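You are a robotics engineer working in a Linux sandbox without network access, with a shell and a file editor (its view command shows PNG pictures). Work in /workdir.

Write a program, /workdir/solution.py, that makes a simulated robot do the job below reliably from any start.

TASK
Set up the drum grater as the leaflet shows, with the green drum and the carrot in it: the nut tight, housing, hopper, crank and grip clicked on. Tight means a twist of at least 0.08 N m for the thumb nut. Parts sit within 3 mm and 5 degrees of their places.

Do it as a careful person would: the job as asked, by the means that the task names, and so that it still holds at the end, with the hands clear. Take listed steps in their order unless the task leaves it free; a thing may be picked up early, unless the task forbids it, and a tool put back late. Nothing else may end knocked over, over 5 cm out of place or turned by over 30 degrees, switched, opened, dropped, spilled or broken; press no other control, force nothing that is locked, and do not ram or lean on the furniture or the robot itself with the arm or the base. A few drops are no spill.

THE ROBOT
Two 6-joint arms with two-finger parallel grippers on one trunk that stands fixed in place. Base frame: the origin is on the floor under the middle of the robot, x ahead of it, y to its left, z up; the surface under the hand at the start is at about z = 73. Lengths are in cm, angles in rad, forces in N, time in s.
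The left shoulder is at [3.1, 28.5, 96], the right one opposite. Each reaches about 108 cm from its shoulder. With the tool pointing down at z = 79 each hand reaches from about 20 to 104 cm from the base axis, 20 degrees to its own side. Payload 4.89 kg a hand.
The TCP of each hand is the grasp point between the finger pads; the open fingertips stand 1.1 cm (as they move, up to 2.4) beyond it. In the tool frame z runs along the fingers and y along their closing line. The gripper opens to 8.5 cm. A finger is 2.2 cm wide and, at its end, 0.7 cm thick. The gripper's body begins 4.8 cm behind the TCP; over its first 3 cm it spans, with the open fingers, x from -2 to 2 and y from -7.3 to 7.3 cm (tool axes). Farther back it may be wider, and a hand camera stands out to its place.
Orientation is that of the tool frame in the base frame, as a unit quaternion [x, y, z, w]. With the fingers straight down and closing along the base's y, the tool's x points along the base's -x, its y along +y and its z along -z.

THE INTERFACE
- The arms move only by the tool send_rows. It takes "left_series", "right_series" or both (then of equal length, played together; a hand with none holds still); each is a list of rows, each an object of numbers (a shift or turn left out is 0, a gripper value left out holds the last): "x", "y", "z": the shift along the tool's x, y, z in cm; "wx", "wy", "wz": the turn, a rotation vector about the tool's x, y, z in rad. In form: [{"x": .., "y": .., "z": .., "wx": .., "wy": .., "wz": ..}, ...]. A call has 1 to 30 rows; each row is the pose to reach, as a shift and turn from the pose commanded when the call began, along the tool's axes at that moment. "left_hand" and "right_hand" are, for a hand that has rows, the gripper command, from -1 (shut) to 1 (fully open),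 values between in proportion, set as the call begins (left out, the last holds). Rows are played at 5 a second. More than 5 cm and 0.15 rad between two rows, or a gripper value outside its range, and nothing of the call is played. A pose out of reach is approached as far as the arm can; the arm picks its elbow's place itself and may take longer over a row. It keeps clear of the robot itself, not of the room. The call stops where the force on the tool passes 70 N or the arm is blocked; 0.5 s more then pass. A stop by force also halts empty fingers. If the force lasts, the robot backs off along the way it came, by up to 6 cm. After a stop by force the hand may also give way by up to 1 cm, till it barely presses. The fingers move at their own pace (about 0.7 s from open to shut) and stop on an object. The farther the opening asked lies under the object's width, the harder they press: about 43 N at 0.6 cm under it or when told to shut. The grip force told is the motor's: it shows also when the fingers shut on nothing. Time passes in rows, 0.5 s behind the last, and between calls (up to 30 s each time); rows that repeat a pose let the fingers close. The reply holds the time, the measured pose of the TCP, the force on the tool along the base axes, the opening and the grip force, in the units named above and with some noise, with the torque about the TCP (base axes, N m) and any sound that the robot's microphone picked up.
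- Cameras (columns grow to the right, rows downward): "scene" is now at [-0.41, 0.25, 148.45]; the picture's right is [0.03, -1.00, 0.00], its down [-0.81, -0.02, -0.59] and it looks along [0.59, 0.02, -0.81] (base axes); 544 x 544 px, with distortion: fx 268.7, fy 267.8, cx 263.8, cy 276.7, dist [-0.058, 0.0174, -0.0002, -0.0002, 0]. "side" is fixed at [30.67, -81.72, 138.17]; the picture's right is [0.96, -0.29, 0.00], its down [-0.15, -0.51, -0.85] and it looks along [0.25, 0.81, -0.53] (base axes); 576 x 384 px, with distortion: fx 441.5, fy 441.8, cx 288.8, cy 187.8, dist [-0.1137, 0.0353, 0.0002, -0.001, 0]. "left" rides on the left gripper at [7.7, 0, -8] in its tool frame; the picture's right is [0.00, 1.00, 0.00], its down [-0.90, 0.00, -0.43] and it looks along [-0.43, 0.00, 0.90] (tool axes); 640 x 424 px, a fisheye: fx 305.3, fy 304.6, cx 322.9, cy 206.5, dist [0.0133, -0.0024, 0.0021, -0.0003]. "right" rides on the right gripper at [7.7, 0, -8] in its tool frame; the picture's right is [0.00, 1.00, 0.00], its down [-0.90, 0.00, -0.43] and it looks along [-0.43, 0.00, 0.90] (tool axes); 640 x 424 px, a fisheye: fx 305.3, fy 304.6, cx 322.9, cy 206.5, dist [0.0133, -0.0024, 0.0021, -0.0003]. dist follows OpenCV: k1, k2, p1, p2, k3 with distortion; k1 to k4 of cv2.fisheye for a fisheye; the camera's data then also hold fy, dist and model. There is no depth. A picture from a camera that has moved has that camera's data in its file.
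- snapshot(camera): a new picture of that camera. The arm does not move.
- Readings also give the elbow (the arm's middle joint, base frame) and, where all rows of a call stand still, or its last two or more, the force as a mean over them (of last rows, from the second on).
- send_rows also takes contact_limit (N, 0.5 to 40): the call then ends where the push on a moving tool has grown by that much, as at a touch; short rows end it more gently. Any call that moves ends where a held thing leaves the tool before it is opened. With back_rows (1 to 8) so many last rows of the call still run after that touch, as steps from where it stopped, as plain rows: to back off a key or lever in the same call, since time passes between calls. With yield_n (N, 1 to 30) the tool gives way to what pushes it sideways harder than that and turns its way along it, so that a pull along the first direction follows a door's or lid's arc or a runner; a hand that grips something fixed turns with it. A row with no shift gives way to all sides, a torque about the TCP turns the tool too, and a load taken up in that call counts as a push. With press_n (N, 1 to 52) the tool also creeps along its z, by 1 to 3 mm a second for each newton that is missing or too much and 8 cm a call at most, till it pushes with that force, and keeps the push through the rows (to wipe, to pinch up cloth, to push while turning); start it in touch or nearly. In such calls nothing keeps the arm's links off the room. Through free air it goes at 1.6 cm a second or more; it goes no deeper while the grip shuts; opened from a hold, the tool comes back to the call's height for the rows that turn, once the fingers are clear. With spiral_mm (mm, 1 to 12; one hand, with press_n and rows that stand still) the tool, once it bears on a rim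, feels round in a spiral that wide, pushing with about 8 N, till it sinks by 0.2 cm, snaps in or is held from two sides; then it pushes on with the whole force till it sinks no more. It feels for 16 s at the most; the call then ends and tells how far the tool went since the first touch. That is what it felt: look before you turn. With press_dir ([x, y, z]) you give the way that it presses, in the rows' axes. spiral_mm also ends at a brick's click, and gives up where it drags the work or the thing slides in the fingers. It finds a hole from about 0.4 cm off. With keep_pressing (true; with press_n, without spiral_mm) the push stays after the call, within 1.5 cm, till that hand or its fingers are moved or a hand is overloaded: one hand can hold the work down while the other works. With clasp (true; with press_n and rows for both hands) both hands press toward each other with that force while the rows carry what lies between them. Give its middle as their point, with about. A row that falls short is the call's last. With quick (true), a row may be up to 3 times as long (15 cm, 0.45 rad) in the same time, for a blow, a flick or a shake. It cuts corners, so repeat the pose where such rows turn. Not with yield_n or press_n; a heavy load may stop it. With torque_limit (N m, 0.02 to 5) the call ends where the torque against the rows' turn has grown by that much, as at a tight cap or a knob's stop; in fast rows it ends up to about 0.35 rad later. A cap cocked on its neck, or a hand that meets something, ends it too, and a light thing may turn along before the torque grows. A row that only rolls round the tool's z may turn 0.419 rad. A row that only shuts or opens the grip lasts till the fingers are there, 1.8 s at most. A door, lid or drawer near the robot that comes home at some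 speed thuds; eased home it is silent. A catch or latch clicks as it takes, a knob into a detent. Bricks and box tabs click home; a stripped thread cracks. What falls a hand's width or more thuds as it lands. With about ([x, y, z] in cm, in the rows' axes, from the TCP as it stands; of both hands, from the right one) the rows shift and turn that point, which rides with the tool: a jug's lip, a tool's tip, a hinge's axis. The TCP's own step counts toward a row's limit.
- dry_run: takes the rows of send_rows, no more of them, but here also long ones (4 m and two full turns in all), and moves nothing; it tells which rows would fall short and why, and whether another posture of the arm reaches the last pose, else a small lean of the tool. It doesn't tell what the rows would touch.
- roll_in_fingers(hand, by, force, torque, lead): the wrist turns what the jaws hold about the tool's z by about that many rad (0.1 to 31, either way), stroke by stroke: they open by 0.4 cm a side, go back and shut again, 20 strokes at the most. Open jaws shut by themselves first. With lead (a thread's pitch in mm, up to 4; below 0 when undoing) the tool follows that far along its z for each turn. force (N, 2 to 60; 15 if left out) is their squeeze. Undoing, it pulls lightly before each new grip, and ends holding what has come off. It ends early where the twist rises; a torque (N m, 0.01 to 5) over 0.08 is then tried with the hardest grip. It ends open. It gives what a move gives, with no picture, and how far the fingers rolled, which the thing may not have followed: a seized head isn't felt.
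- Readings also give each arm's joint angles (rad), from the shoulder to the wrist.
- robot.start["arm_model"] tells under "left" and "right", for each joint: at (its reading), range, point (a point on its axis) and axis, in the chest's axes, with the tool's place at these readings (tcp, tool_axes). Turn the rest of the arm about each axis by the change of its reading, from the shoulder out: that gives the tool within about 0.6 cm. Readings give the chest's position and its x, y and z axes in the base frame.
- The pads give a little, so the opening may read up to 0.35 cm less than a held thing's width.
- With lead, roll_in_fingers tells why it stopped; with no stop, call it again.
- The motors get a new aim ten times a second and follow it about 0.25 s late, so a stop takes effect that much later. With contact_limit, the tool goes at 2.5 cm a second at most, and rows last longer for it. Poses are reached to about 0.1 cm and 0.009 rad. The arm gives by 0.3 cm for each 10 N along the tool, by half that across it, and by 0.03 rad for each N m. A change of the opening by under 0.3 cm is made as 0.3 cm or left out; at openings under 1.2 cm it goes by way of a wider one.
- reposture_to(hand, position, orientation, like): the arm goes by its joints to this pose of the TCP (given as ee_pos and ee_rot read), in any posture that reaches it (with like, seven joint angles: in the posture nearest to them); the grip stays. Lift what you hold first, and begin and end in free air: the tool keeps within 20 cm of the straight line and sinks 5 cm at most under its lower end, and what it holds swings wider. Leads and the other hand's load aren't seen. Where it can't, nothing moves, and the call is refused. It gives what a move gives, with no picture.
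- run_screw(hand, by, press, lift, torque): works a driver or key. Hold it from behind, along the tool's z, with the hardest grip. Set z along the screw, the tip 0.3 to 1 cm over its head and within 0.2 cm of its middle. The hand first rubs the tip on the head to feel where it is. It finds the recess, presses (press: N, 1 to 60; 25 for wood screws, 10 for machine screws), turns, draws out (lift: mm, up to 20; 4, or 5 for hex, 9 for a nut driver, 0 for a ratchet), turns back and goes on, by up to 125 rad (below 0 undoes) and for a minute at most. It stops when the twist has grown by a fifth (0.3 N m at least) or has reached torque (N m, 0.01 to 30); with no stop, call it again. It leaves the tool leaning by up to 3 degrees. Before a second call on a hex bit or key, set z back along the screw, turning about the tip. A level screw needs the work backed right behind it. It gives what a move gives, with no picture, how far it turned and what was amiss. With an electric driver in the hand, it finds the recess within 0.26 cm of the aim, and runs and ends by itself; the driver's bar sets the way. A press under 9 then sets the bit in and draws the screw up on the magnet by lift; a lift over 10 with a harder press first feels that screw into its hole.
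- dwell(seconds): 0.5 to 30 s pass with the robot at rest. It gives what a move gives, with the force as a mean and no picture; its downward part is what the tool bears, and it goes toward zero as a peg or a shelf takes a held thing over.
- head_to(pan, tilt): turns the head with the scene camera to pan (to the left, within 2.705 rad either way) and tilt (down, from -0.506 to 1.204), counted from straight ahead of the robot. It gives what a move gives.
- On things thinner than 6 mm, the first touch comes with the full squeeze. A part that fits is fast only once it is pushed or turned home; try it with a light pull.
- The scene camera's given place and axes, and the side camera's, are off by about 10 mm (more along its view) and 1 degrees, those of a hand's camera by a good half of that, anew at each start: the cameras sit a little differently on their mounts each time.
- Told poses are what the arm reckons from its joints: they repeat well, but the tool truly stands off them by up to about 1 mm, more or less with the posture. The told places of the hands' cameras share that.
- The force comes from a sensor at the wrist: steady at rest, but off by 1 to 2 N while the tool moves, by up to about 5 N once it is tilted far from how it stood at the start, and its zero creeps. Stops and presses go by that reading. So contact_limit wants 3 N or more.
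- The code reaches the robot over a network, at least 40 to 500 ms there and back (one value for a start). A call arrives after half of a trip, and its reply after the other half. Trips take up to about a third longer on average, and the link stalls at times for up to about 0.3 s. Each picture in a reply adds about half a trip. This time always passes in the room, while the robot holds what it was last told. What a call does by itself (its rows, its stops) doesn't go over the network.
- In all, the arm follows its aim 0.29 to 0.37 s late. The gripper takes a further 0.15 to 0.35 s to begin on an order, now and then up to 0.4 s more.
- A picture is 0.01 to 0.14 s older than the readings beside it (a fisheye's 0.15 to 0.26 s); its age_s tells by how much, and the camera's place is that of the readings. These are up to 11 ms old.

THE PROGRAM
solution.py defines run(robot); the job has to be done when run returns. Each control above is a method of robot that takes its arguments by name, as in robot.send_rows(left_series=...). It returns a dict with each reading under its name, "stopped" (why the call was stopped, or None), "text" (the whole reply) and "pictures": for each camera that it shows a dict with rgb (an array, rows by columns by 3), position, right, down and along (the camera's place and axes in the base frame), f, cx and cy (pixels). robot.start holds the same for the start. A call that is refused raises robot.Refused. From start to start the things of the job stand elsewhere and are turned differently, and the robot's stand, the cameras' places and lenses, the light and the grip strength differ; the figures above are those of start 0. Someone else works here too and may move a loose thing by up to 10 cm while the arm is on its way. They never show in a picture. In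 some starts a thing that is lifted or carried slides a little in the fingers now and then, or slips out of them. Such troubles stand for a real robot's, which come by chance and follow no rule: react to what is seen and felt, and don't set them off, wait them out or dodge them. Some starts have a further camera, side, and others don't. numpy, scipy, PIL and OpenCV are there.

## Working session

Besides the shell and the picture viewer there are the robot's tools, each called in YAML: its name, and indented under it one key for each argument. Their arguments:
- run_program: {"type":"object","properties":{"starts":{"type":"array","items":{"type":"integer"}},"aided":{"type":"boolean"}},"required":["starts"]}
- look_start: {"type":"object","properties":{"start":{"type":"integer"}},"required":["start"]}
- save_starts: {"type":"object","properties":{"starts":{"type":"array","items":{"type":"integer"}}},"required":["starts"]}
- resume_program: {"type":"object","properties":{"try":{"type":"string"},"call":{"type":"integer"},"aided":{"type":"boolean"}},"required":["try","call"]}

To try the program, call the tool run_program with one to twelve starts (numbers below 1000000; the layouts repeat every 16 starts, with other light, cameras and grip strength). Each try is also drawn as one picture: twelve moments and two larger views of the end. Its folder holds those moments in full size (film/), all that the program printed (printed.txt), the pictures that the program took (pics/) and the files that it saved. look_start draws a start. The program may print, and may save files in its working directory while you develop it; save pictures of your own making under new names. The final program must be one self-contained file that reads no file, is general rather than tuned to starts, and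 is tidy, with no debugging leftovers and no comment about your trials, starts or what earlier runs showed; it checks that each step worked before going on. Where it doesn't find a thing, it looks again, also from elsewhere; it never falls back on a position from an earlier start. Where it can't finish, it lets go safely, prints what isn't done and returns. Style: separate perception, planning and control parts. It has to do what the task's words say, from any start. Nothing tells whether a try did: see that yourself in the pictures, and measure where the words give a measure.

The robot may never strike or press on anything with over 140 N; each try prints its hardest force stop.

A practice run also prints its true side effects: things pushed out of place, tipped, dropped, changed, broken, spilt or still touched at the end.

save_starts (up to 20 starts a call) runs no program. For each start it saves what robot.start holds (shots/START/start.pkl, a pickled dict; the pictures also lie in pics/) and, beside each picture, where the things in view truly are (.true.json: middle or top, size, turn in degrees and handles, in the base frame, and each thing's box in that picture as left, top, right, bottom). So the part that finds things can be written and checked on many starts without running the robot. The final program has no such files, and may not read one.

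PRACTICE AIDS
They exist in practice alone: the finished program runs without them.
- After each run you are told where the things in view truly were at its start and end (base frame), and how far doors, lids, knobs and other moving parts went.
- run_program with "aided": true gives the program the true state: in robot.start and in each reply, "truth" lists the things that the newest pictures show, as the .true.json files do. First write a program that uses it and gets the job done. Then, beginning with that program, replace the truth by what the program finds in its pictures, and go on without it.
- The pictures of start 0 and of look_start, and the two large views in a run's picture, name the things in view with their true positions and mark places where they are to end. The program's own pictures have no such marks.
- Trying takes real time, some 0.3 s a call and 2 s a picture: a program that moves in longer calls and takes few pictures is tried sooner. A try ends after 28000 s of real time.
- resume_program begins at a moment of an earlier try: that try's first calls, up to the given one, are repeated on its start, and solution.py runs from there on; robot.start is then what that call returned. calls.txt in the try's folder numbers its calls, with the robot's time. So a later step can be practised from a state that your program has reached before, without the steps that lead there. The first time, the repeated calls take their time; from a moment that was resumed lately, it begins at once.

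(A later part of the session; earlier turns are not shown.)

```bash
cd /workdir && cat src/80_work.py
```

```text
class Handler:
    """Takes loose parts up and sets them down."""

    def __init__(self, body, scout):
        self.body, self.scout, self.world = body, scout, body.world
        self.grasps = {}

    def grip(self, name, hold, tool):
        """Goes in from where the hand stands back, shuts the fingers and checks that they stop at the part's width.

        On a part that sits in its seat the hand gives way as they shut, so that it leaves the stand unloaded."""
        body, hand = self.body, hold.hand
        body.line(hand, tool @ shift(0, 0, 1 - BACK_OFF))
        blocked = body.line(hand, tool, 0.5, contact_limit=8) or apart(body.tool(hand), tool)[0] > 0.4
        if not blocked and SEATS[name].begun(self.world, hold.part):
            body.rest(hand, 10, opening=0, yield_n=2)
        elif not blocked:
            body.rest(hand, 2, opening=0)
        if blocked or abs(self.world.gaps[hand] - hold.grasp.width) > 0.45:
            self.world.balked.append((hand, tool))
            self.open_and_back_off(hand, hold.opening)
            raise Setback(f'the fingers missed the {name}')

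    def take(self, name, hold, T):
        """Takes hold of a part at a pose. The pads centre it between them and set it square to them."""
        world, hand = self.world, hold.hand
        self.grip(name, hold, hold.moved_with(name, T))
        planned = inverse(hold.grasp.tool)
        off = nearest_twin(name, inverse(self.body.tool(hand)) @ T, planned) @ hold.grasp.tool
        self.scout.gripped[hand] = shift(off[0, 3], 0, off[2, 3]) @ turn(Y * rotation_vector(off)[1]) @ planned
        self.grasps[hand], self.scout.usual_fit[hand] = hold.grasp, 0.65
        world.poses.pop(name, None)
        world.held = {hand: (name, self.scout.gripped[hand]), other(hand): None}

    def pick(self, name, hold, views):
        body, world, hand = self.body, self.world, hold.hand
        body.park(other(hand))
        body.travel(hand, hold.tool @ shift(0, 0, -BACK_OFF), hold.opening)
        self.scout.confirm(name, views + [body.picture(hand)])
        self.take(name, hold, world.poses[name])
        taken_at = body.tool(hand)
        if body.line(hand, shift(-4 * hold.way) @ taken_at, 0.5, contact_limit=7):
            if not self.has_lost(hand):
                body.line(hand, taken_at, 0.3, contact_limit=5)
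                self.let_go(hand, hold.opening)
            raise Setback(f'the {name} could not be lifted')
        self.check_hold(hand, [body.picture(hand)])

    def hand_over(self, giver):
        """Passes the held part to the other hand, which takes it as its seat needs it; tells whether that is possible."""
        body, world, taker = self.body, self.world, other(giver)
        name = world.held[giver][0]
        plan = taker in SEATS[name].hands and plan_handover(world, name, giver, self.present_grasp(giver))
        if not plan:
            return False
        _, show, take = plan
        self.release_drum()
        body.park(taker)
        body.travel(giver, show.tool)
        body.travel(taker, take.tool @ shift(0, 0, -BACK_OFF), take.opening)
        self.check_hold(giver, [body.picture(giver), body.picture(taker)])
        self.take(name, take, world.where(name))
        self.open_and_back_off(giver, show.opening)
        self.check_hold(taker, [body.picture(taker), body.picture(giver)])
        return True

    def has_lost(self, hand):
        return self.world.gaps[hand] < self.grasps[hand].width - max(0.25, 0.3 * self.grasps[hand].width)

    def check_hold(self, hand, views):
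        if self.has_lost(hand):
            raise Setback(f'the {self.world.held[hand][0]} has slipped out of the fingers')
        if not self.scout.follow_held(hand, views):
            raise Setback(f'the {self.world.held[hand][0]} has slid in the fingers')

    def look_over(self, hand):
        """Finds out whether and how a hand still holds its part; tells whether that is known now."""
        self.body.rest(hand, 3)
        seen = not self.has_lost(hand) and self.scout.find_held(hand)
        if self.has_lost(hand):
            self.note_loss(hand)
        elif self.world.gaps[hand] < self.grasps[hand].width - 0.25:
            self.grasps[hand] = self.present_grasp(hand)
        return seen

    def present_grasp(self, hand):
        """The planned grasp or, if the part has slid, the one that the hand has now."""
        (name, lies), planned = self.world.held[hand], self.grasps[hand]
        if alike(name, lies, inverse(planned.tool), 0.25, 4 * DEG):
            return planned
        lies = nearest_twin(name, lies, inverse(planned.tool))
        return Grasp(inverse(lies), min(planned.width, self.world.gaps[hand] + 0.1), angle_between(lies[:3, 2], -Z) / DEG, planned.cost)

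    def open_and_back_off(self, hand, opening):
        self.body.rest(hand, 2, opening)
        self.body.back_off(hand, BACK_OFF)

    def let_go(self, hand, opening):
        world = self.world
        name = world.held[hand][0]
        world.poses[name], world.held[hand] = world.where(name), None
        self.open_and_back_off(hand, opening)

    def note_loss(self, hand):
        """Opens a hand that its part has slipped from, and leaves the part to be searched for."""
        name = self.world.held[hand][0]
        self.let_go(hand, self.grasps[hand].opening(1.0))
        self.scout.lose(name)

    def tool_for(self, hand, T, like):
        """The tool's pose that puts the held part at a pose, turned as nearly as can be like another."""
        name, lies = self.world.held[hand]
        return nearest_twin(name, T, like @ lies) @ inverse(lies)

    def set_down(self, hold):
        body, hand = self.body, hold.hand
        body.travel(hand, shift(0, 0, 4) @ hold.tool)
        if self.has_lost(hand):
            raise Setback(f'the {self.world.held[hand][0]} has slipped out of the fingers')
        self.scout.follow_held(hand, [body.picture(hand)])
        tool = self.tool_for(hand, hold.part, hold.tool)
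        if not body.line(hand, shift(0, 0, 0.8) @ tool, 0.5, contact_limit=6):
            body.line(hand, shift(0, 0, -0.6) @ tool, 0.1, contact_limit=4)
        self.let_go(hand, hold.opening)

    def put_aside(self, hand):
        """Sets the held part down at a free place."""
        name = self.world.held[hand][0]
        self.body.park(other(hand))
        hold = resting_hold(Space(self.world, hand), name, self.present_grasp(hand))
        if not hold:
            raise Setback(f'there is no place to set the {name} down')
        self.set_down(hold)

    def lower(self, hand):
        """Lets the held part down where the hand is, until it touches, and lets it go."""
        self.body.line(hand, shift(0, 0, -40) @ self.body.tool(hand), 0.5, contact_limit=4)
        self.let_go(hand, self.grasps[hand].opening(1.0))

    def plan(self, name):
        """How to take a loose part and where to leave it; the left hand lets the drum go if it is needed or in the way."""
        world, plans = self.world, []
        if carry(inverse(world.stand), world.poses[name][:3, 3])[0] < -3:
            self.release_drum()
        for T in ends_swapped(name, world.poses[name]):
            world.poses[name] = T
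            plans.append((*plan_transfer(world, name), T))
        cost, take, leave, world.poses[name] = min(plans, key=lambda plan: plan[0])
        if world.steadying and cost > 9:
            self.release_drum()
            return self.plan(name)
        return take, leave

    def take_up(self, name):
        """Takes a loose part up; gives where it is to be left."""
        world = self.world
        take, leave = self.plan(name)
        planned = world.poses[name]
        views = self.scout.examine(take.hand if take else self.scout.free_hand(planned[:3, 3]), name)
        if self.scout.review(name, views) or not take or not alike(name, planned, world.poses[name], 0.4, 5 * DEG):
            take, leave = self.plan(name)
        if not take:
            raise Setback(f'there is no way to take the {name}')
        self.pick(name, take, views)
        return leave

    def fetch(self, name):
        """Gets a part into a hand, held so that it can go to its seat."""
        world = self.world
        for _ in range(5):
            leave = None if world.holder(name) else self.take_up(name)
            hand = world.holder(name)
            if isinstance(leave, Hold):
                self.set_down(leave)
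            elif leave != 'other hand' and self.seat_hold(hand) or self.hand_over(hand):
                return
            else:
                self.put_aside(hand)
        raise Setback(f'the {name} cannot be held as its seat needs it')

    def seat_hold(self, hand):
        """The hold with which a hand can bring its part to the seat, or None."""
        name = self.world.held[hand][0]
        if hand not in SEATS[name].hands:
            return None
        return seat_site(Space(self.world, hand, making_way=True), name, [self.present_grasp(hand)]).best()

    def retake(self, name):
        """Takes hold of a part that is partly in its seat; gives the hold."""
        world, seat = self.world, SEATS[name]
        for hand in seat.hands:
            hold = seat_site(Space(world, hand, [name], making_way=True), name, at=world.poses[name]).best()
            if hold:
                self.body.park(other(hand))
                self.body.travel(hand, hold.tool @ shift(0, 0, -BACK_OFF), hold.opening)
                return hold
        raise Setback(f'there is no way to take the {name} in its seat')

    def release_drum(self):
        if self.world.steadying:
            self.world.steadying = False
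            self.open_and_back_off('left', 7.5)

    def steady_drum(self, name):
        """Holds the drum in the housing by its flange, and pushes it home, for a part that goes on at its other end."""
        if not self.world.steadying:
            self.scout.measure_base(name, self.scout.look_at_seat('bush'))
            true_up(self.world)
            hold = self.retake('drum')
            self.grip('drum', hold, hold.tool)
            self.world.steadying = True
        self.body.press('left', SEATS['drum'].way(self.world), 4, 4)


THREAD_PITCH = 0.125
FREE_RUN = 26.0   # how far in rad a nut that has just caught can be spun on without meeting the crank
TIGHT = 0.2       # the twist in N m to which it is done up


class Screwing:
    """The strokes of a hand that holds the nut at the shaft."""

    def __init__(self, body, hold):
        world, seat = body.world, SEATS['nut']
        self.body, self.hand, self.opening = body, hold.hand, hold.opening
        self.axis, self.centre, self.nominal = seat.way(world), seat.home(world)[:3, 3], body.tool(hold.hand)
        self.first, self.last = free_turn(Space(world, self.hand), self.nominal, self.axis, self.centre, self.opening)

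    @property
    def angle(self):
        middle = (self.first + self.last) / 2
        return middle + rotation_vector(self.body.tool(self.hand) @ inverse(turn(self.axis * middle) @ self.nominal)) @ self.axis

    def swing_to(self, goal, step, **options):
        """Turns the hand to an angle, going forward with the thread; gives the reason if it was stopped."""
        begun = self.angle
        angles = np.linspace(begun, goal, 2 + int(abs(goal - begun) / step))[1:]
        depths = ((self.body.tool(self.hand) - self.nominal)[:3, 3] @ self.axis
                  + THREAD_PITCH / (2 * np.pi) * np.maximum(angles - begun, 0))
        return self.body.play(self.hand, [shift(self.axis * d) @ turn(self.axis * a, self.centre) @ self.nominal
                                          for a, d in zip(angles, depths)], **options)

    def catch(self):
        """Presses the nut on the thread while turning it; tells whether it then holds against a light pull."""
        body, hand = self.body, self.hand
        for _ in range(2):
            self.swing_to(max(self.first, self.last - 4.0), 0.14)
            self.swing_to(self.last, 0.14, **body.pressing(hand, self.axis, 5))
            body.press(hand, self.axis, 1, 4)
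            if body.is_fast(hand, self.axis):
                return True
        return False

    def new_grip(self):
        self.body.rest(self.hand, 1, self.opening)
        self.swing_to(self.first, 0.4, quick=True)
        self.body.rest(self.hand, 3, 0)
        self.body.zero(self.hand)

    def twist(self):
        """The steady twist against turning on."""
        self.body.rest(self.hand, 4)
        return -self.body.twist(self.hand, self.axis, self.centre)

    def snug(self):
        """Turns on in small steps; tells whether the twist rose to a tight one."""
        for _ in range(8):
            self.swing_to(self.angle + 0.04, 0.02)
            if self.twist() > TIGHT:
                return True
        return False

    def tighten(self, free_run, has_lost):
        """Turns the nut on, quickly while it is sure to run free; tells whether it came to take a tight twist."""
        turned = 0.0
        while turned < 2.5 * FREE_RUN:
            if self.angle > self.last - 0.15:
                self.new_grip()
                if has_lost(self.hand):
                    return False
            begun = self.angle
            if turned + self.last - begun < free_run:
                stopped = self.swing_to(self.last, 0.4, quick=True, torque_limit=1.5 * TIGHT)
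            else:
                stopped = self.swing_to(self.last, 0.14, torque_limit=TIGHT)
            if stopped and self.snug():
                return True
            turned += max(self.angle - begun, 0.5) + 8 * bool(stopped)
        return False


class Fitter:
    """Puts parts in their seats."""

    def __init__(self, body, scout, handler):
        self.body, self.scout, self.handler, self.world = body, scout, handler, body.world

    def short_of(self, name):
        """How far the held part still is from where it is to be let go."""
        return SEATS[name].miss(self.world, self.world.where(name))[0] - SEATS[name].drop

    def line_up(self, hand, name):
        """Brings the held part before its seat, measuring both; gives the hold at the seat."""
        body, world, scout, handler, seat = self.body, self.world, self.scout, self.handler, SEATS[name]
        hold = handler.seat_hold(hand)
        if not hold:
            raise Setback(f'the {name} cannot reach its seat as it is held')

        def before_seat(distance):
            return shift(-seat.way(world) * (seat.lead + distance)) @ handler.tool_for(hand, seat.release(world), hold.tool)

        body.park(other(hand))
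        room = Space(world, hand).clearance(world.arms[hand].solve([before_seat(STANDOFF + d) for d in (3, 2, 1)]),
                                            world.gaps[hand], world.held[hand])
        body.travel(hand, before_seat(STANDOFF + 3 - np.append(room > 0.5, True).argmax()))
        views = [body.picture(hand)]
        handler.check_hold(hand, views)
        scout.measure_base(name, views)
        body.line(hand, before_seat(STANDOFF), 1.5)
        now = [body.picture(hand)]
        if name == 'drum':
            mouth = carry(world.poses['housing'], -5.0 * X)
            now += filter(None, [scout.look('right', mouth, 22, np.arctan2(world.stand[1, 1], world.stand[0, 1]) + 0.5, 55 * DEG)])
        handler.check_hold(hand, now)
        scout.measure_base(name, views + now)
        body.park(other(hand))
        body.line(hand, before_seat(0.3), 1.0)
        return hold

    def advance(self, hand, name, beyond):
        """Moves the held part toward a little beyond its place, until it touches."""
        seat, body = SEATS[name], self.body
        distance = self.short_of(name) + beyond
        for stretch, pace in ((distance - 2.5, 0.35), (min(distance, 2.5), 0.12)):
            if stretch > 0 and body.line(hand, shift(seat.way(self.world) * stretch) @ body.tool(hand), pace, contact_limit=5):
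                return

    def wiggle(self, hand, way, radius):
        """Pushes lightly while giving way sideways, going round a small circle and rocking about the way."""
        body = self.body
        middle, across = body.eased(hand, way), axes(way, Z + 0.1 * X)[:, :2]
        centre = self.world.where(self.world.held[hand][0])[:3, 3]
        phases = np.linspace(0, 2 * np.pi, 10) if radius else []
        poses = [shift(radius * across @ [np.cos(a), np.sin(a)]) @ turn(way * 0.25 * radius * np.sin(2 * a), centre) @ middle
                 for a in phases]
        body.play(hand, poses + [middle] * 4, **body.pressing(hand, way, 6))

    def slide_in(self, hand, name):
        """Slides the held part into its seat, feeling round where it is held up; tells whether it got there."""
        seat, way = SEATS[name], SEATS[name].way(self.world)
        slack = 0.2 if name == 'bowl' else 0.35
        beyond = 0 if seat.drop else -0.15 if name == 'drum' else 0.3
        self.advance(hand, name, beyond)
        radii = [0, 0.08, 0.15]
        while radii and self.short_of(name) > slack and not seat.drop and not self.handler.has_lost(hand):
            before, radius = self.short_of(name), radii.pop(0)
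            if radius and before > seat.lead - 0.5:
                self.body.press(hand, way, 6, 3, spiral_mm=4)
                radii = []
            else:
                self.wiggle(hand, way, radius)
            if slack < self.short_of(name) < before - 0.4:
                self.advance(hand, name, beyond)
                radii = [0, 0.08, 0.15]
        return self.short_of(name) < slack + 0.25 and not self.handler.has_lost(hand)

    def push_harder(self, hand, name, most):
        """Pushes harder and harder until a part clicks; tells whether it did.

        The crank is pushed against the left hand, in small steps so that the stand never takes much of the push."""
        body, backed = self.body, name == 'crank'
        push = body.clasp if backed else functools.partial(body.press, hand, SEATS[name].way(self.world))
        force = 0
        while force < most and not body.has_clicked():
            force += 4.5 if backed or force else 18
            push(force, 4)
        while force > 1.5:
            force = max(1.5, force - 7) if backed else 1.5
            push(force, 4)
        return body.has_clicked()

    def before_push(self, name):
        """Takes a hand before a part that sits in its seat, for one of pushes_on; gives the hold and the tool's pose for it."""
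        body, world = self.body, self.world
        true_up(world)
        hold = push_hold(world, name)
        if not hold:
            raise Setback(f'there is no way to push the {name} home')
        body.park(other(hold.hand))
        body.travel(hold.hand, hold.tool @ shift(0, 0, -BACK_OFF), hold.opening)
        self.scout.measure_base(name, [body.picture(hold.hand)])
        return hold, hold.moved_with(name, seated_pose(world, name))

    def brace_drum(self):
        """Changes the left hand's hold on the drum's flange for a touch on its end."""
        body, way = self.body, SEATS['drum'].way(self.world)
        body.rest('left', 2, 7.5)
        pads = carry(body.tool('left'), gripper_corners(5.0)[:16])
        overlap = ((pads - SEATS['drum'].home(self.world)[:3, 3]) @ way).max()
        body.line('left', shift(-way * (overlap + 0.4)) @ body.tool('left'), 1.0)
        body.rest('left', 3, 5.0)
        body.touch('left', way, 0.8)

    def press_home(self, name):
        """Pushes with the ends of the fingers on a part that sits in its seat; tells whether it clicked."""
        body, backed = self.body, name == 'crank'
        hold, tool = self.before_push(name)
        if backed:
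            self.brace_drum()
        body.line(hold.hand, tool @ shift(0, 0, -2), 1.5)
        body.line(hold.hand, tool, 0.3, contact_limit=5)
        body.tare(hold.hand)
        clicked = body.touch(hold.hand, SEATS[name].way(self.world), 1.0) and self.push_harder(hold.hand, name, 36)
        body.back_off(hold.hand, BACK_OFF)
        self.handler.release_drum()
        return clicked

    def squeeze_grip(self):
        """Squeezes grip and crank together in one hand, which leaves the stand unloaded; tells whether the grip clicked."""
        self.handler.release_drum()
        hold, tool = self.before_push('grip')
        self.handler.grip('grip', hold, tool)
        self.body.rest(hold.hand, 2)
        self.handler.open_and_back_off(hold.hand, hold.opening)
        return self.body.has_clicked()

    def screw_on(self, hold, begun):
        """Screws the held nut on, which may be on the thread already; tells whether it got tight."""
        if not begun:
            self.advance(hold.hand, 'nut', -0.5)
        screwing = Screwing(self.body, hold)
        if not begun and not screwing.catch():
            self.withdraw(hold.hand, 'nut')
            raise Setback('the nut did not catch the thread')
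        return screwing.tighten(0 if begun else FREE_RUN - 4, self.handler.has_lost)

    def refit_housing(self):
        """Presses the housing on again after its clip has come undone."""
        self.handler.release_drum()
        self.body.popped = False
        clicked = self.press_home('hopper' if 'hopper' in self.world.fitted else 'housing')
        if not clicked and self.scout.standing_proud('housing', self.scout.look_at_seat('housing')):
            self.body.popped = True
            raise Setback('the housing has come undone')

    def withdraw(self, hand, name):
        seat = SEATS[name]
        distance = seat.lead + STANDOFF - self.short_of(name)
        if distance > 0:
            self.body.line(hand, shift(-seat.way(self.world) * distance) @ self.body.tool(hand), 0.4, contact_limit=12)

    def take_to_seat(self, name):
        """Gets a part before its seat, or takes it where it is in there already; gives the hold and which of these it was."""
        world, handler, seat = self.world, self.handler, SEATS[name]
        backed = seat.base in ('drum', 'crank')
        if not backed:
            handler.release_drum()
        if not world.holder(name) and name not in world.poses:
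            self.scout.hunt(name)
        true_up(world)
        begun = not world.holder(name) and seat.begun(world, world.poses[name])
        if not begun:
            handler.fetch(name)
        if backed:
            handler.steady_drum(name)
        if begun:
            hold = handler.retake(name)
            handler.take(name, hold, world.poses[name])
        else:
            hold = self.line_up(world.holder(name), name)
        self.body.tare(*(HANDS if backed else [hold.hand]))
        return hold, begun

    def put_in(self, name):
        """Brings a part home and lets it go; tells whether it was felt or heard to become fast, if it has to."""
        world, seat = self.world, SEATS[name]
        hold, begun = self.take_to_seat(name)
        if name == 'nut':
            fast = self.screw_on(hold, begun)
        elif self.slide_in(hold.hand, name):
            fast = not seat.clicks or name != 'grip' and self.push_harder(hold.hand, name, 30)
        else:
            self.withdraw(hold.hand, name)
            raise Setback(f'the {name} did not go into its seat')
        if name == 'drum':
            world.poses[name], world.held[hold.hand], world.steadying = world.where(name), None, True
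        else:
            self.handler.let_go(hold.hand, hold.opening)
        if seat.clicks or seat.drop:
            world.poses[name] = seated_pose(world, name)
        if seat.clicks and not fast:
            fast = self.squeeze_grip() if name == 'grip' else self.press_home(name)
        return fast

    def fit(self, name):
        """One attempt at one of the leaflet's steps."""
        world, scout, seat = self.world, self.scout, SEATS[name]
        fast = self.put_in(name)
        self.body.popped = self.body.popped and name != 'housing'
        views = scout.look_at_seat(name)
        if not scout.seated(name, views) or not fast and (not seat.clicks or scout.standing_proud(name, views)):
            raise Setback(f'the {name} is not home')
        world.fitted.append(name)
```

```bash
cd /workdir && cat src/70_survey.py src/90_job.py
```

```text
PLAY = {   # how far a fitted part may be off its seat: along its axes, and about them
    'housing': (0.05, 0.004),
    'drum': ((0.06, 0.06, 0.04), (0.01, 0.01, 0.1)),
    'crank': ((0.04, 0.04, 0.08), (0.008, 0.008, 0.2)),
}


class Scout:
    """Moves the cameras and tells the world what they find."""

    def __init__(self, body):
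        self.body, self.world = body, body.world
        self.views = []
        self.last_seen = {}   # by name, near which point a part got lost
        self.unconfirmed = {}   # by name, where a search has found a part that has not yet been seen from nearby
        self.refuted = {name: [] for name in SEATS}
        self.vain_searches = 0
        self.gripped = {}   # by hand, how its part lay in the fingers when they shut or when it last slid
        self.usual_fit = {}   # by hand, how good a fit its own camera gives of that

    def look(self, hand, point, distance, heading, slant):
        """A picture of a point from about this side and this far, or None if the camera cannot get there."""
        world = self.world
        wishes = sorted(itertools.product((0, 12, -12, 25, -25, 45, -45, 70, -70), (0, 8, -8, 16, 26), (0, 3, 7, 12), (0, 40, -40, 90, -90)),
                        key=lambda w: abs(w[0]) / 25 + abs(w[1]) / 10 + w[2] / 4 + abs(w[3]) / 50)
        tools = np.array([camera_at(point, slanted(heading + h * DEG, slant + s * DEG), distance + d, r * DEG) for h, s, d, r in wishes])
        q = world.arms[hand].solve(tools)
        space = Space(world, hand)
        usable = [i for i in np.nonzero(strain(q) < 0.9)[0][:250]]
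        tries = 0
        for i in usable:
            if tries < 4 and space.clearance(q[i], world.gaps[hand], world.held[hand])[0] > 1.5:
                tries += 1
                try:
                    self.body.travel(hand, tools[i])
                except Setback as setback:
                    if str(setback) != 'no free path':
                        raise
                    continue
                return self.body.picture(hand)
        return None

    def heading_from(self, hand, point):
        arm = self.world.arms[hand]
        x, y, _ = point - arm.base * arm.mirror
        return np.arctan2(y, x)

    def find_stand(self):
        """Finds the stand from afar."""
        body, world = self.body, self.world
        for hand in HANDS:
            body.park(hand)
        views = []
        for x, y in ((62, 10), (75, 22), (50, 25), (68, -5)):
            for hand, side in zip(HANDS, (1, -1)):
                point = np.array([x, y * side, world.level])
                views += filter(None, [self.look(hand, point, 40, -0.8 * side, 28 * DEG)])
            fit, T = locate_stand(views, world.level)
            if fit > (0.65 if len(views) <= 2 else SURE):
                break
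        else:
            raise Setback('the stand is not to be seen')
        world.board = world.poses['stand'] = T
        for view in views:
            view.balance(board_points(world.board))
        self.views = views

    def survey(self):
        """Pictures of the whole work place, and close ones of the stand, which set the cameras' mounts right."""
        body, world = self.body, self.world
        world.poses['pot'] = world.stand @ shift(48, 29, -BOARD_THICK)
        world.poses['leaflet'] = world.stand @ shift(-25, 16, -BOARD_THICK)
        ahead = np.arctan2(world.stand[1, 1], world.stand[0, 1])
        close = []
        for hand, side in zip(HANDS, (-1, 1)):
            body.park(other(hand))
            for x, y in ((31, -13), (31, 10), (10, 12), (10, -14)):
                point = carry(world.stand, np.array([x * side - 2.0, y, 0]))
                heading = (ahead + self.heading_from(hand, point)) / 2
                self.views += filter(None, [self.look(hand, point, 27, heading, 20 * DEG)])
            point = carry(world.stand, np.array([-3.0, 0, 3]))
            for around, slant, distance in ((-45, 35, 20), (15, 12, 21), (75, 42, 19)):
                close += filter(None, [self.look(hand, point, distance, ahead + side * around * DEG, slant * DEG)])
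        self.views += close
        stand = refine(SHAPES['stand'], world.stand, self.views[:2] + close, ROUGH, UPRIGHT, calibrate=True)
        world.board = world.poses['stand'] = refine(SHAPES['stand'], stand, self.views, FINE, UPRIGHT, calibrate=True)
        world.level = world.board[2, 3]

    def take_stock(self):
        """Finds the leaflet and all loose parts."""
        world = self.world
        fit, T = locate_leaflet(world, self.views)
        if fit > LIKELY:
            world.poses['leaflet'] = T
        for name in LOOSE_PARTS:
            fit, T = locate(world, name, self.views, work_spots(world))
            if fit > LIKELY:
                world.poses[name] = T
                if name in RESTING_ON:
                    world.poses[name.split()[-1] + ' rack:' + name] = rack_under(world, name)

    def lose(self, name):
        """Notes that a part is not where it was thought to be."""
        T = self.world.poses.pop(name)
        if name in self.unconfirmed:
            self.refuted[name].append(self.unconfirmed.pop(name))
        else:
            self.last_seen[name] = carry(T, SHAPES[name].centre)

    def hunt(self, name):
        """Searches for a part in new pictures: near where it was last, then everywhere."""
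        world, seat = self.world, SEATS[name]
        rounds = [[carry(world.board, np.array([x, y, 0.0])) for x in xs for y in ys]
                  for xs, ys in (((-33, -12, 8, 29), (-13, 11)), ((-45, -22, -2, 18, 38), (-20, 16)))]
        if name in self.last_seen:
            rounds.insert(0, [self.last_seen[name] + np.array([x, y, 0]) for x, y in ((-5, 6), (-5, -6), (6, 0))])
        near_seat = np.linalg.norm(self.last_seen.get(name, np.inf) - seat.home(world)[:3, 3]) < 12
        in_seat = [shift(-seat.way(world) * d) @ seat.home(world) for d in np.linspace(0, seat.lead + seat.drop, 4)]
        if near_seat and self.vain_searches < 2:
            views = self.look_at_seat(name, 20 * DEG)
            self.measure_base(name, views)
            fit, T = settle(name, in_seat, views, world.blockers(name))[0]
            if fit > LIKELY and seat.begun(world, T):
                world.poses[name] = T
                return
        for n, points in enumerate(rounds if self.vain_searches < 2 else []):
            views = []
            for point in points:
                hand = self.free_hand(point)
                point = np.array([*point[:2], world.level])
                views += filter(None, [self.look(hand, point, 27, self.heading_from(hand, point) + 0.5 * (n % 2), 15 * DEG)])
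            fit, T = locate(world, name, views, work_spots(world, points, 20), guesses=in_seat, refuted=self.refuted[name])
            if fit > SURE or fit > LIKELY and (n or self.vain_searches):
                world.poses[name] = T
                if not seat.begun(world, T):
                    self.unconfirmed[name] = T
                return
        self.vain_searches += 1
        raise Setback(f'the {name} is not to be seen')

    def free_hand(self, point):
        """The free hand nearest to a point; the other one makes way."""
        hand = min((h for h in HANDS if not self.world.busy(h)), key=lambda h: point[1] * self.world.arms[h].mirror[1])
        self.body.park(other(hand))
        return hand

    def examine(self, hand, name):
        """Measures a loose part from nearby; gives the pictures."""
        world, shape = self.world, SHAPES[name]
        T = world.poses[name]
        middle = carry(T, shape.centre)
        heading = self.heading_from(hand, middle)
        self.body.park(other(hand))
        views = [self.look(hand, middle, 15 + 0.6 * shape.radius, heading + side * 50 * DEG, 32 * DEG) for side in (-1, 1)]
        views = [view for view in views if view]
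        if not views:
            raise Setback(f'no camera gets near the {name}')
        fit, found = locate(world, name, views, [middle[:2]], 3.0, [T, T @ turn(X * np.pi, shape.centre)])
        if fit < LIKELY:
            self.lose(name)
            raise Setback(f'the {name} was moved')
        self.unconfirmed.pop(name, None)
        found = min(ends_swapped(name, found), key=lambda P: angle_between(P[:3, 2], T[:3, 2]))
        world.poses[name] = measure_lying(world, name, found, views)
        return views

    def review(self, name, views):
        """Looks whether the loose parts round one of them are still in their places; tells whether any was moved."""
        world, moved = self.world, False
        for neighbour in LOOSE_PARTS:
            T = world.poses.get(neighbour)
            if T is None or neighbour == name or neighbour in world.fitted or apart(T, world.poses[name])[0] > 20:
                continue
            centre = SHAPES[neighbour].centre
            if best_views(views, carry(T, centre), 1) and settle(neighbour, [T], views, world.blockers(neighbour))[0][0] < 0.25:
                fit, found = locate(world, neighbour, views, work_spots(world, [T[:3, 3]], 14))
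                if fit > SURE and len(best_views(views, carry(found, centre), 2)) == 2:
                    world.poses[neighbour], moved = found, True
        return moved

    def confirm(self, name, views):
        """Checks by the last of some views that a loose part is still in its place, and measures it by all."""
        world, shape = self.world, SHAPES[name]
        T = world.poses[name]
        blockers = in_the_way(world.blockers(name), views, carry(T, shape.centre), shape.radius)
        seen = refine(shape, T, views[-1:], FINE, stiffness(0.1, 0.02), blockers)
        if quality(shape, seen, views[-1:], blockers) < 0.3 or not alike(name, T, seen, 0.35, 8 * DEG):
            raise Setback(f'the {name} was moved')
        world.poses[name] = measure_lying(world, name, T, views)

    def fit_held(self, hand, views, start, shifts, turns):
        """(quality, pose) of a held part near a pose, within spreads across, along the closing line, and along the sight."""
        world = self.world
        name, tool = world.held[hand][0], self.body.tool(hand)
        blockers = in_the_way(world.blockers(name), views, tool[:3, 3], SHAPES[name].radius)
        if len(views) > 1:
            blockers.append((gripper_shape(round(world.gaps[hand], 1)), tool))
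        pads = carry(tool, Z * 1.5)
        prior = stiffness(shifts, turns, axes(pads - views[0].camera[:3, 3], tool[:3, 0]))
        T = refine(SHAPES[name], start, views, COARSE, prior, blockers, pivot=carry(inverse(start), pads))
        return quality(SHAPES[name], T, views, blockers), T

    def fit_unslid(self, hand, views):
        return self.fit_held(hand, views, self.body.tool(hand) @ self.gripped[hand],
                             (0.08, 0.05, 0.025 * len(views)), (0.008, 0.015, 0.012))

    def fit_slid(self, hand, views):
        tool, name = self.body.tool(hand), self.world.held[hand][0]
        guesses = [tool @ self.gripped[hand]] + slid_candidates(name, tool, self.gripped[hand], self.world.gaps[hand], views)
        return max((self.fit_held(hand, views, T, (0.4, 0.1, 0.4), (0.05, 0.3, 0.05)) for T in guesses), key=lambda r: r[0])

    def follow_held(self, hand, views):
        """Measures how the part lies in the fingers; tells whether that is still about as it was."""
        name, tool = self.world.held[hand][0], self.body.tool(hand)
        fit, T = self.fit_unslid(hand, views)
        slid = False
        if fit < self.usual_fit[hand] - 0.1 or not alike(name, tool @ self.gripped[hand], T, 0.2, 3 * DEG):
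            best = self.fit_slid(hand, views)
            slid = best[0] > fit + 0.08 or fit < 0.3
            T = best[1] if slid else T
        self.world.held[hand] = name, inverse(tool) @ T
        return not slid

    def find_held(self, hand):
        """Finds out with both hands' cameras how a part lies in the fingers; tells whether it was seen there."""
        body, world = self.body, self.world
        name = world.held[hand][0]
        body.park(other(hand))
        tools = showing_poses(world, hand)
        q = world.arms[hand].solve(tools)
        body.travel(hand, tools[np.nanargmin(strain(q) + 0.2 * np.abs(q - world.joints[hand]).sum(axis=1))], margin=2.4)
        middle = carry(world.where(name), SHAPES[name].centre)
        views = list(filter(None, [self.look(other(hand), middle, 16 + SHAPES[name].radius, FACING[other(hand)], 65 * DEG)]))
        views.insert(0, body.picture(hand))
        unslid, slid = self.fit_unslid(hand, views), self.fit_slid(hand, views)
        fit, T = slid if slid[0] > unslid[0] + 0.03 else unslid
        self.gripped[hand] = inverse(body.tool(hand)) @ T
        self.usual_fit[hand] = self.fit_unslid(hand, views[:1])[0]
        world.held[hand] = name, self.gripped[hand]
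        return fit > LIKELY

    def measure_stand(self, views):
        """Measures the stand anew, which a push may have shifted; gives the quality of the fit."""
        world = self.world
        shape = SHAPES['stand with housing' if 'housing' in world.fitted else 'stand']
        blockers = in_the_way(world.blockers('stand', 'housing') if 'housing' in world.fitted else world.blockers('stand'),
                              views, carry(world.stand, shape.centre), shape.radius)
        T = refine(shape, world.stand, views, COARSE, stiffness((0.15, 0.15, 0.08), (0.001, 0.001, 0.008)), blockers)
        fit = quality(shape, T, views, blockers)
        if fit < LIKELY + 0.05 and not any(world.held.values()):
            found = relocate_stand(world, shape, views, [] if len(world.fitted) > 1 else blockers)
            fit, T = found if found[0] > max(LIKELY, fit + 0.1) else (fit, T)
        world.move('stand', T)
        return fit

    def check_stand(self):
        """Looks whether the stand is still in its place."""
        point = carry(self.world.stand, np.array([-3.0, 0, 3]))
        hand = self.free_hand(point)
        views = [self.look(hand, point, 28, self.heading_from(hand, point) + side * 30 * DEG, 35 * DEG) for side in (-1, 1)]
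        if any(views):
            self.measure_stand([view for view in views if view])

    def measure_fitted(self, name, views, shifts, turns):
        """Measures a part that lies within some spreads of its seat, however rolled; gives the quality of the fit."""
        world, shape = self.world, SHAPES[name]
        T, expected = world.poses[name], seated_pose(world, name)
        blockers = in_the_way(world.blockers(name), views, carry(T, shape.centre), shape.radius)
        T = refine(shape, T, views, COARSE, stiffness(shifts, turns, T[:3, :3]), blockers, expected,
                   pivot=shape.centre * Z)
        fit = quality(shape, T, views, blockers)
        if fit > 0.2:
            world.move(name, T)
        return fit

    def measure_base(self, name, views):
        """Measures the parts that lead from the stand to a part's seat."""
        base = SEATS[name].base
        if base == 'stand':
            self.measure_stand(views)
        else:
            self.measure_base(base, views)
            self.measure_fitted(base, views, *PLAY[base])

    def look_at_seat(self, name, aside=0.0):
        """Pictures that show how far a part is in its seat."""
        world = self.world
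        home = SEATS[name].home(world)
        middle = carry(home, Z * 6.0 if name == 'drum' else SHAPES[name].centre)
        ahead = np.arctan2(world.stand[1, 1], world.stand[0, 1]) + aside
        hand = 'left' if name == 'bowl' else 'right'
        self.body.park(other(hand))
        sides = ((0, 0), (90, 6)) if name == 'carrot' else ((-10, 45), (-70, 45)) if name == 'bowl' else ((10, 55), (70, 55))
        views = [self.look(hand, middle, 17, ahead + around * DEG, slant * DEG) for around, slant in sides]
        return [view for view in views if view]

    def standing_proud(self, name, views):
        """Whether the views show a part short of its seat by the way that it goes as it clicks."""
        self.measure_base(name, views)
        fit = self.measure_fitted(name, views, 0.3, (0.05, 0.05, 0.1))
        return fit < 0.3 or SEATS[name].miss(self.world, self.world.poses[name])[0] > 0.12

    def seated(self, name, views):
        """Whether the views show a part in its seat."""
        world = self.world
        self.measure_base(name, views)
        fit = self.measure_fitted(name, views, 0.3, (0.05, 0.05, 0.1))
        short, aside, tilt = SEATS[name].miss(world, world.poses[name])
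        if fit < 0.2:
            self.lose(name)
        return fit > 0.3 and np.hypot(short, aside) < SEATS[name].play and tilt < 0.3 * SEATS[name].play


# ---------------------------------------------------------------- job

ATTEMPTS = 14


class Job:
    """Works through the leaflet."""

    def __init__(self, robot, world=None):
        self.world = world or World(robot.start)
        self.body = Body(robot, self.world)
        self.scout = Scout(self.body)
        self.handler = Handler(self.body, self.scout)
        self.fitter = Fitter(self.body, self.scout, self.handler)

    def prepare(self):
        self.scout.find_stand()
        self.scout.survey()
        self.scout.take_stock()

    def step(self, name):
        """Does one of the leaflet's steps, and sees that it leaves the housing clicked on."""
        setbacks = []
        while len(setbacks) < ATTEMPTS:
            try:
                if setbacks:
                    self.recover(name, afresh=setbacks.count(setbacks[-1]) % 2 == 0)
                if name not in self.world.fitted:
                    self.secure_housing()
                    self.fitter.fit(name)
                return self.secure_housing()
            except Setback as setback:
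                setbacks.append(str(setback))
                print(f'{name}: {setback}')
        raise Setback(f'the {name} could not be fitted')

    def secure_housing(self):
        if self.body.popped and 'housing' in self.world.fitted and not any(self.world.held.values()):
            self.fitter.refit_housing()

    def recover(self, name, afresh):
        """Sorts out what became of a part after a setback. To begin afresh, it is set down and the stand is looked at."""
        handler, hand = self.handler, self.world.holder(name)
        handler.release_drum()
        if hand and (not handler.look_over(hand) or afresh) and self.world.held[hand]:
            handler.put_aside(hand)
        if afresh:
            self.scout.check_stand()

    def finish(self):
        """Lets go of everything safely and takes the hands clear."""
        handler = self.handler
        for action in [functools.partial(self.empty, hand) for hand in HANDS] + [handler.release_drum] + [
                functools.partial(self.body.park, hand) for hand in HANDS]:
            try:
                action()
            except Setback as setback:
                print(f'while clearing away: {setback}')

    def empty(self, hand):
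        if self.world.held[hand] and not self.handler.has_lost(hand):
            try:
                self.handler.put_aside(hand)
            except Setback:
                self.handler.lower(hand)
        self.world.held[hand] = None


def run(robot):
    job = Job(robot)
    try:
        job.prepare()
        for name in SEATS:
            job.step(name)
    except Setback as setback:
        print(f'Stopped: {setback}.')
    job.finish()
    missing = [name for name in SEATS if name not in job.world.fitted]
    print('Not done: ' + ', '.join(missing) + '.' if missing else 'The grater is set up.')
```

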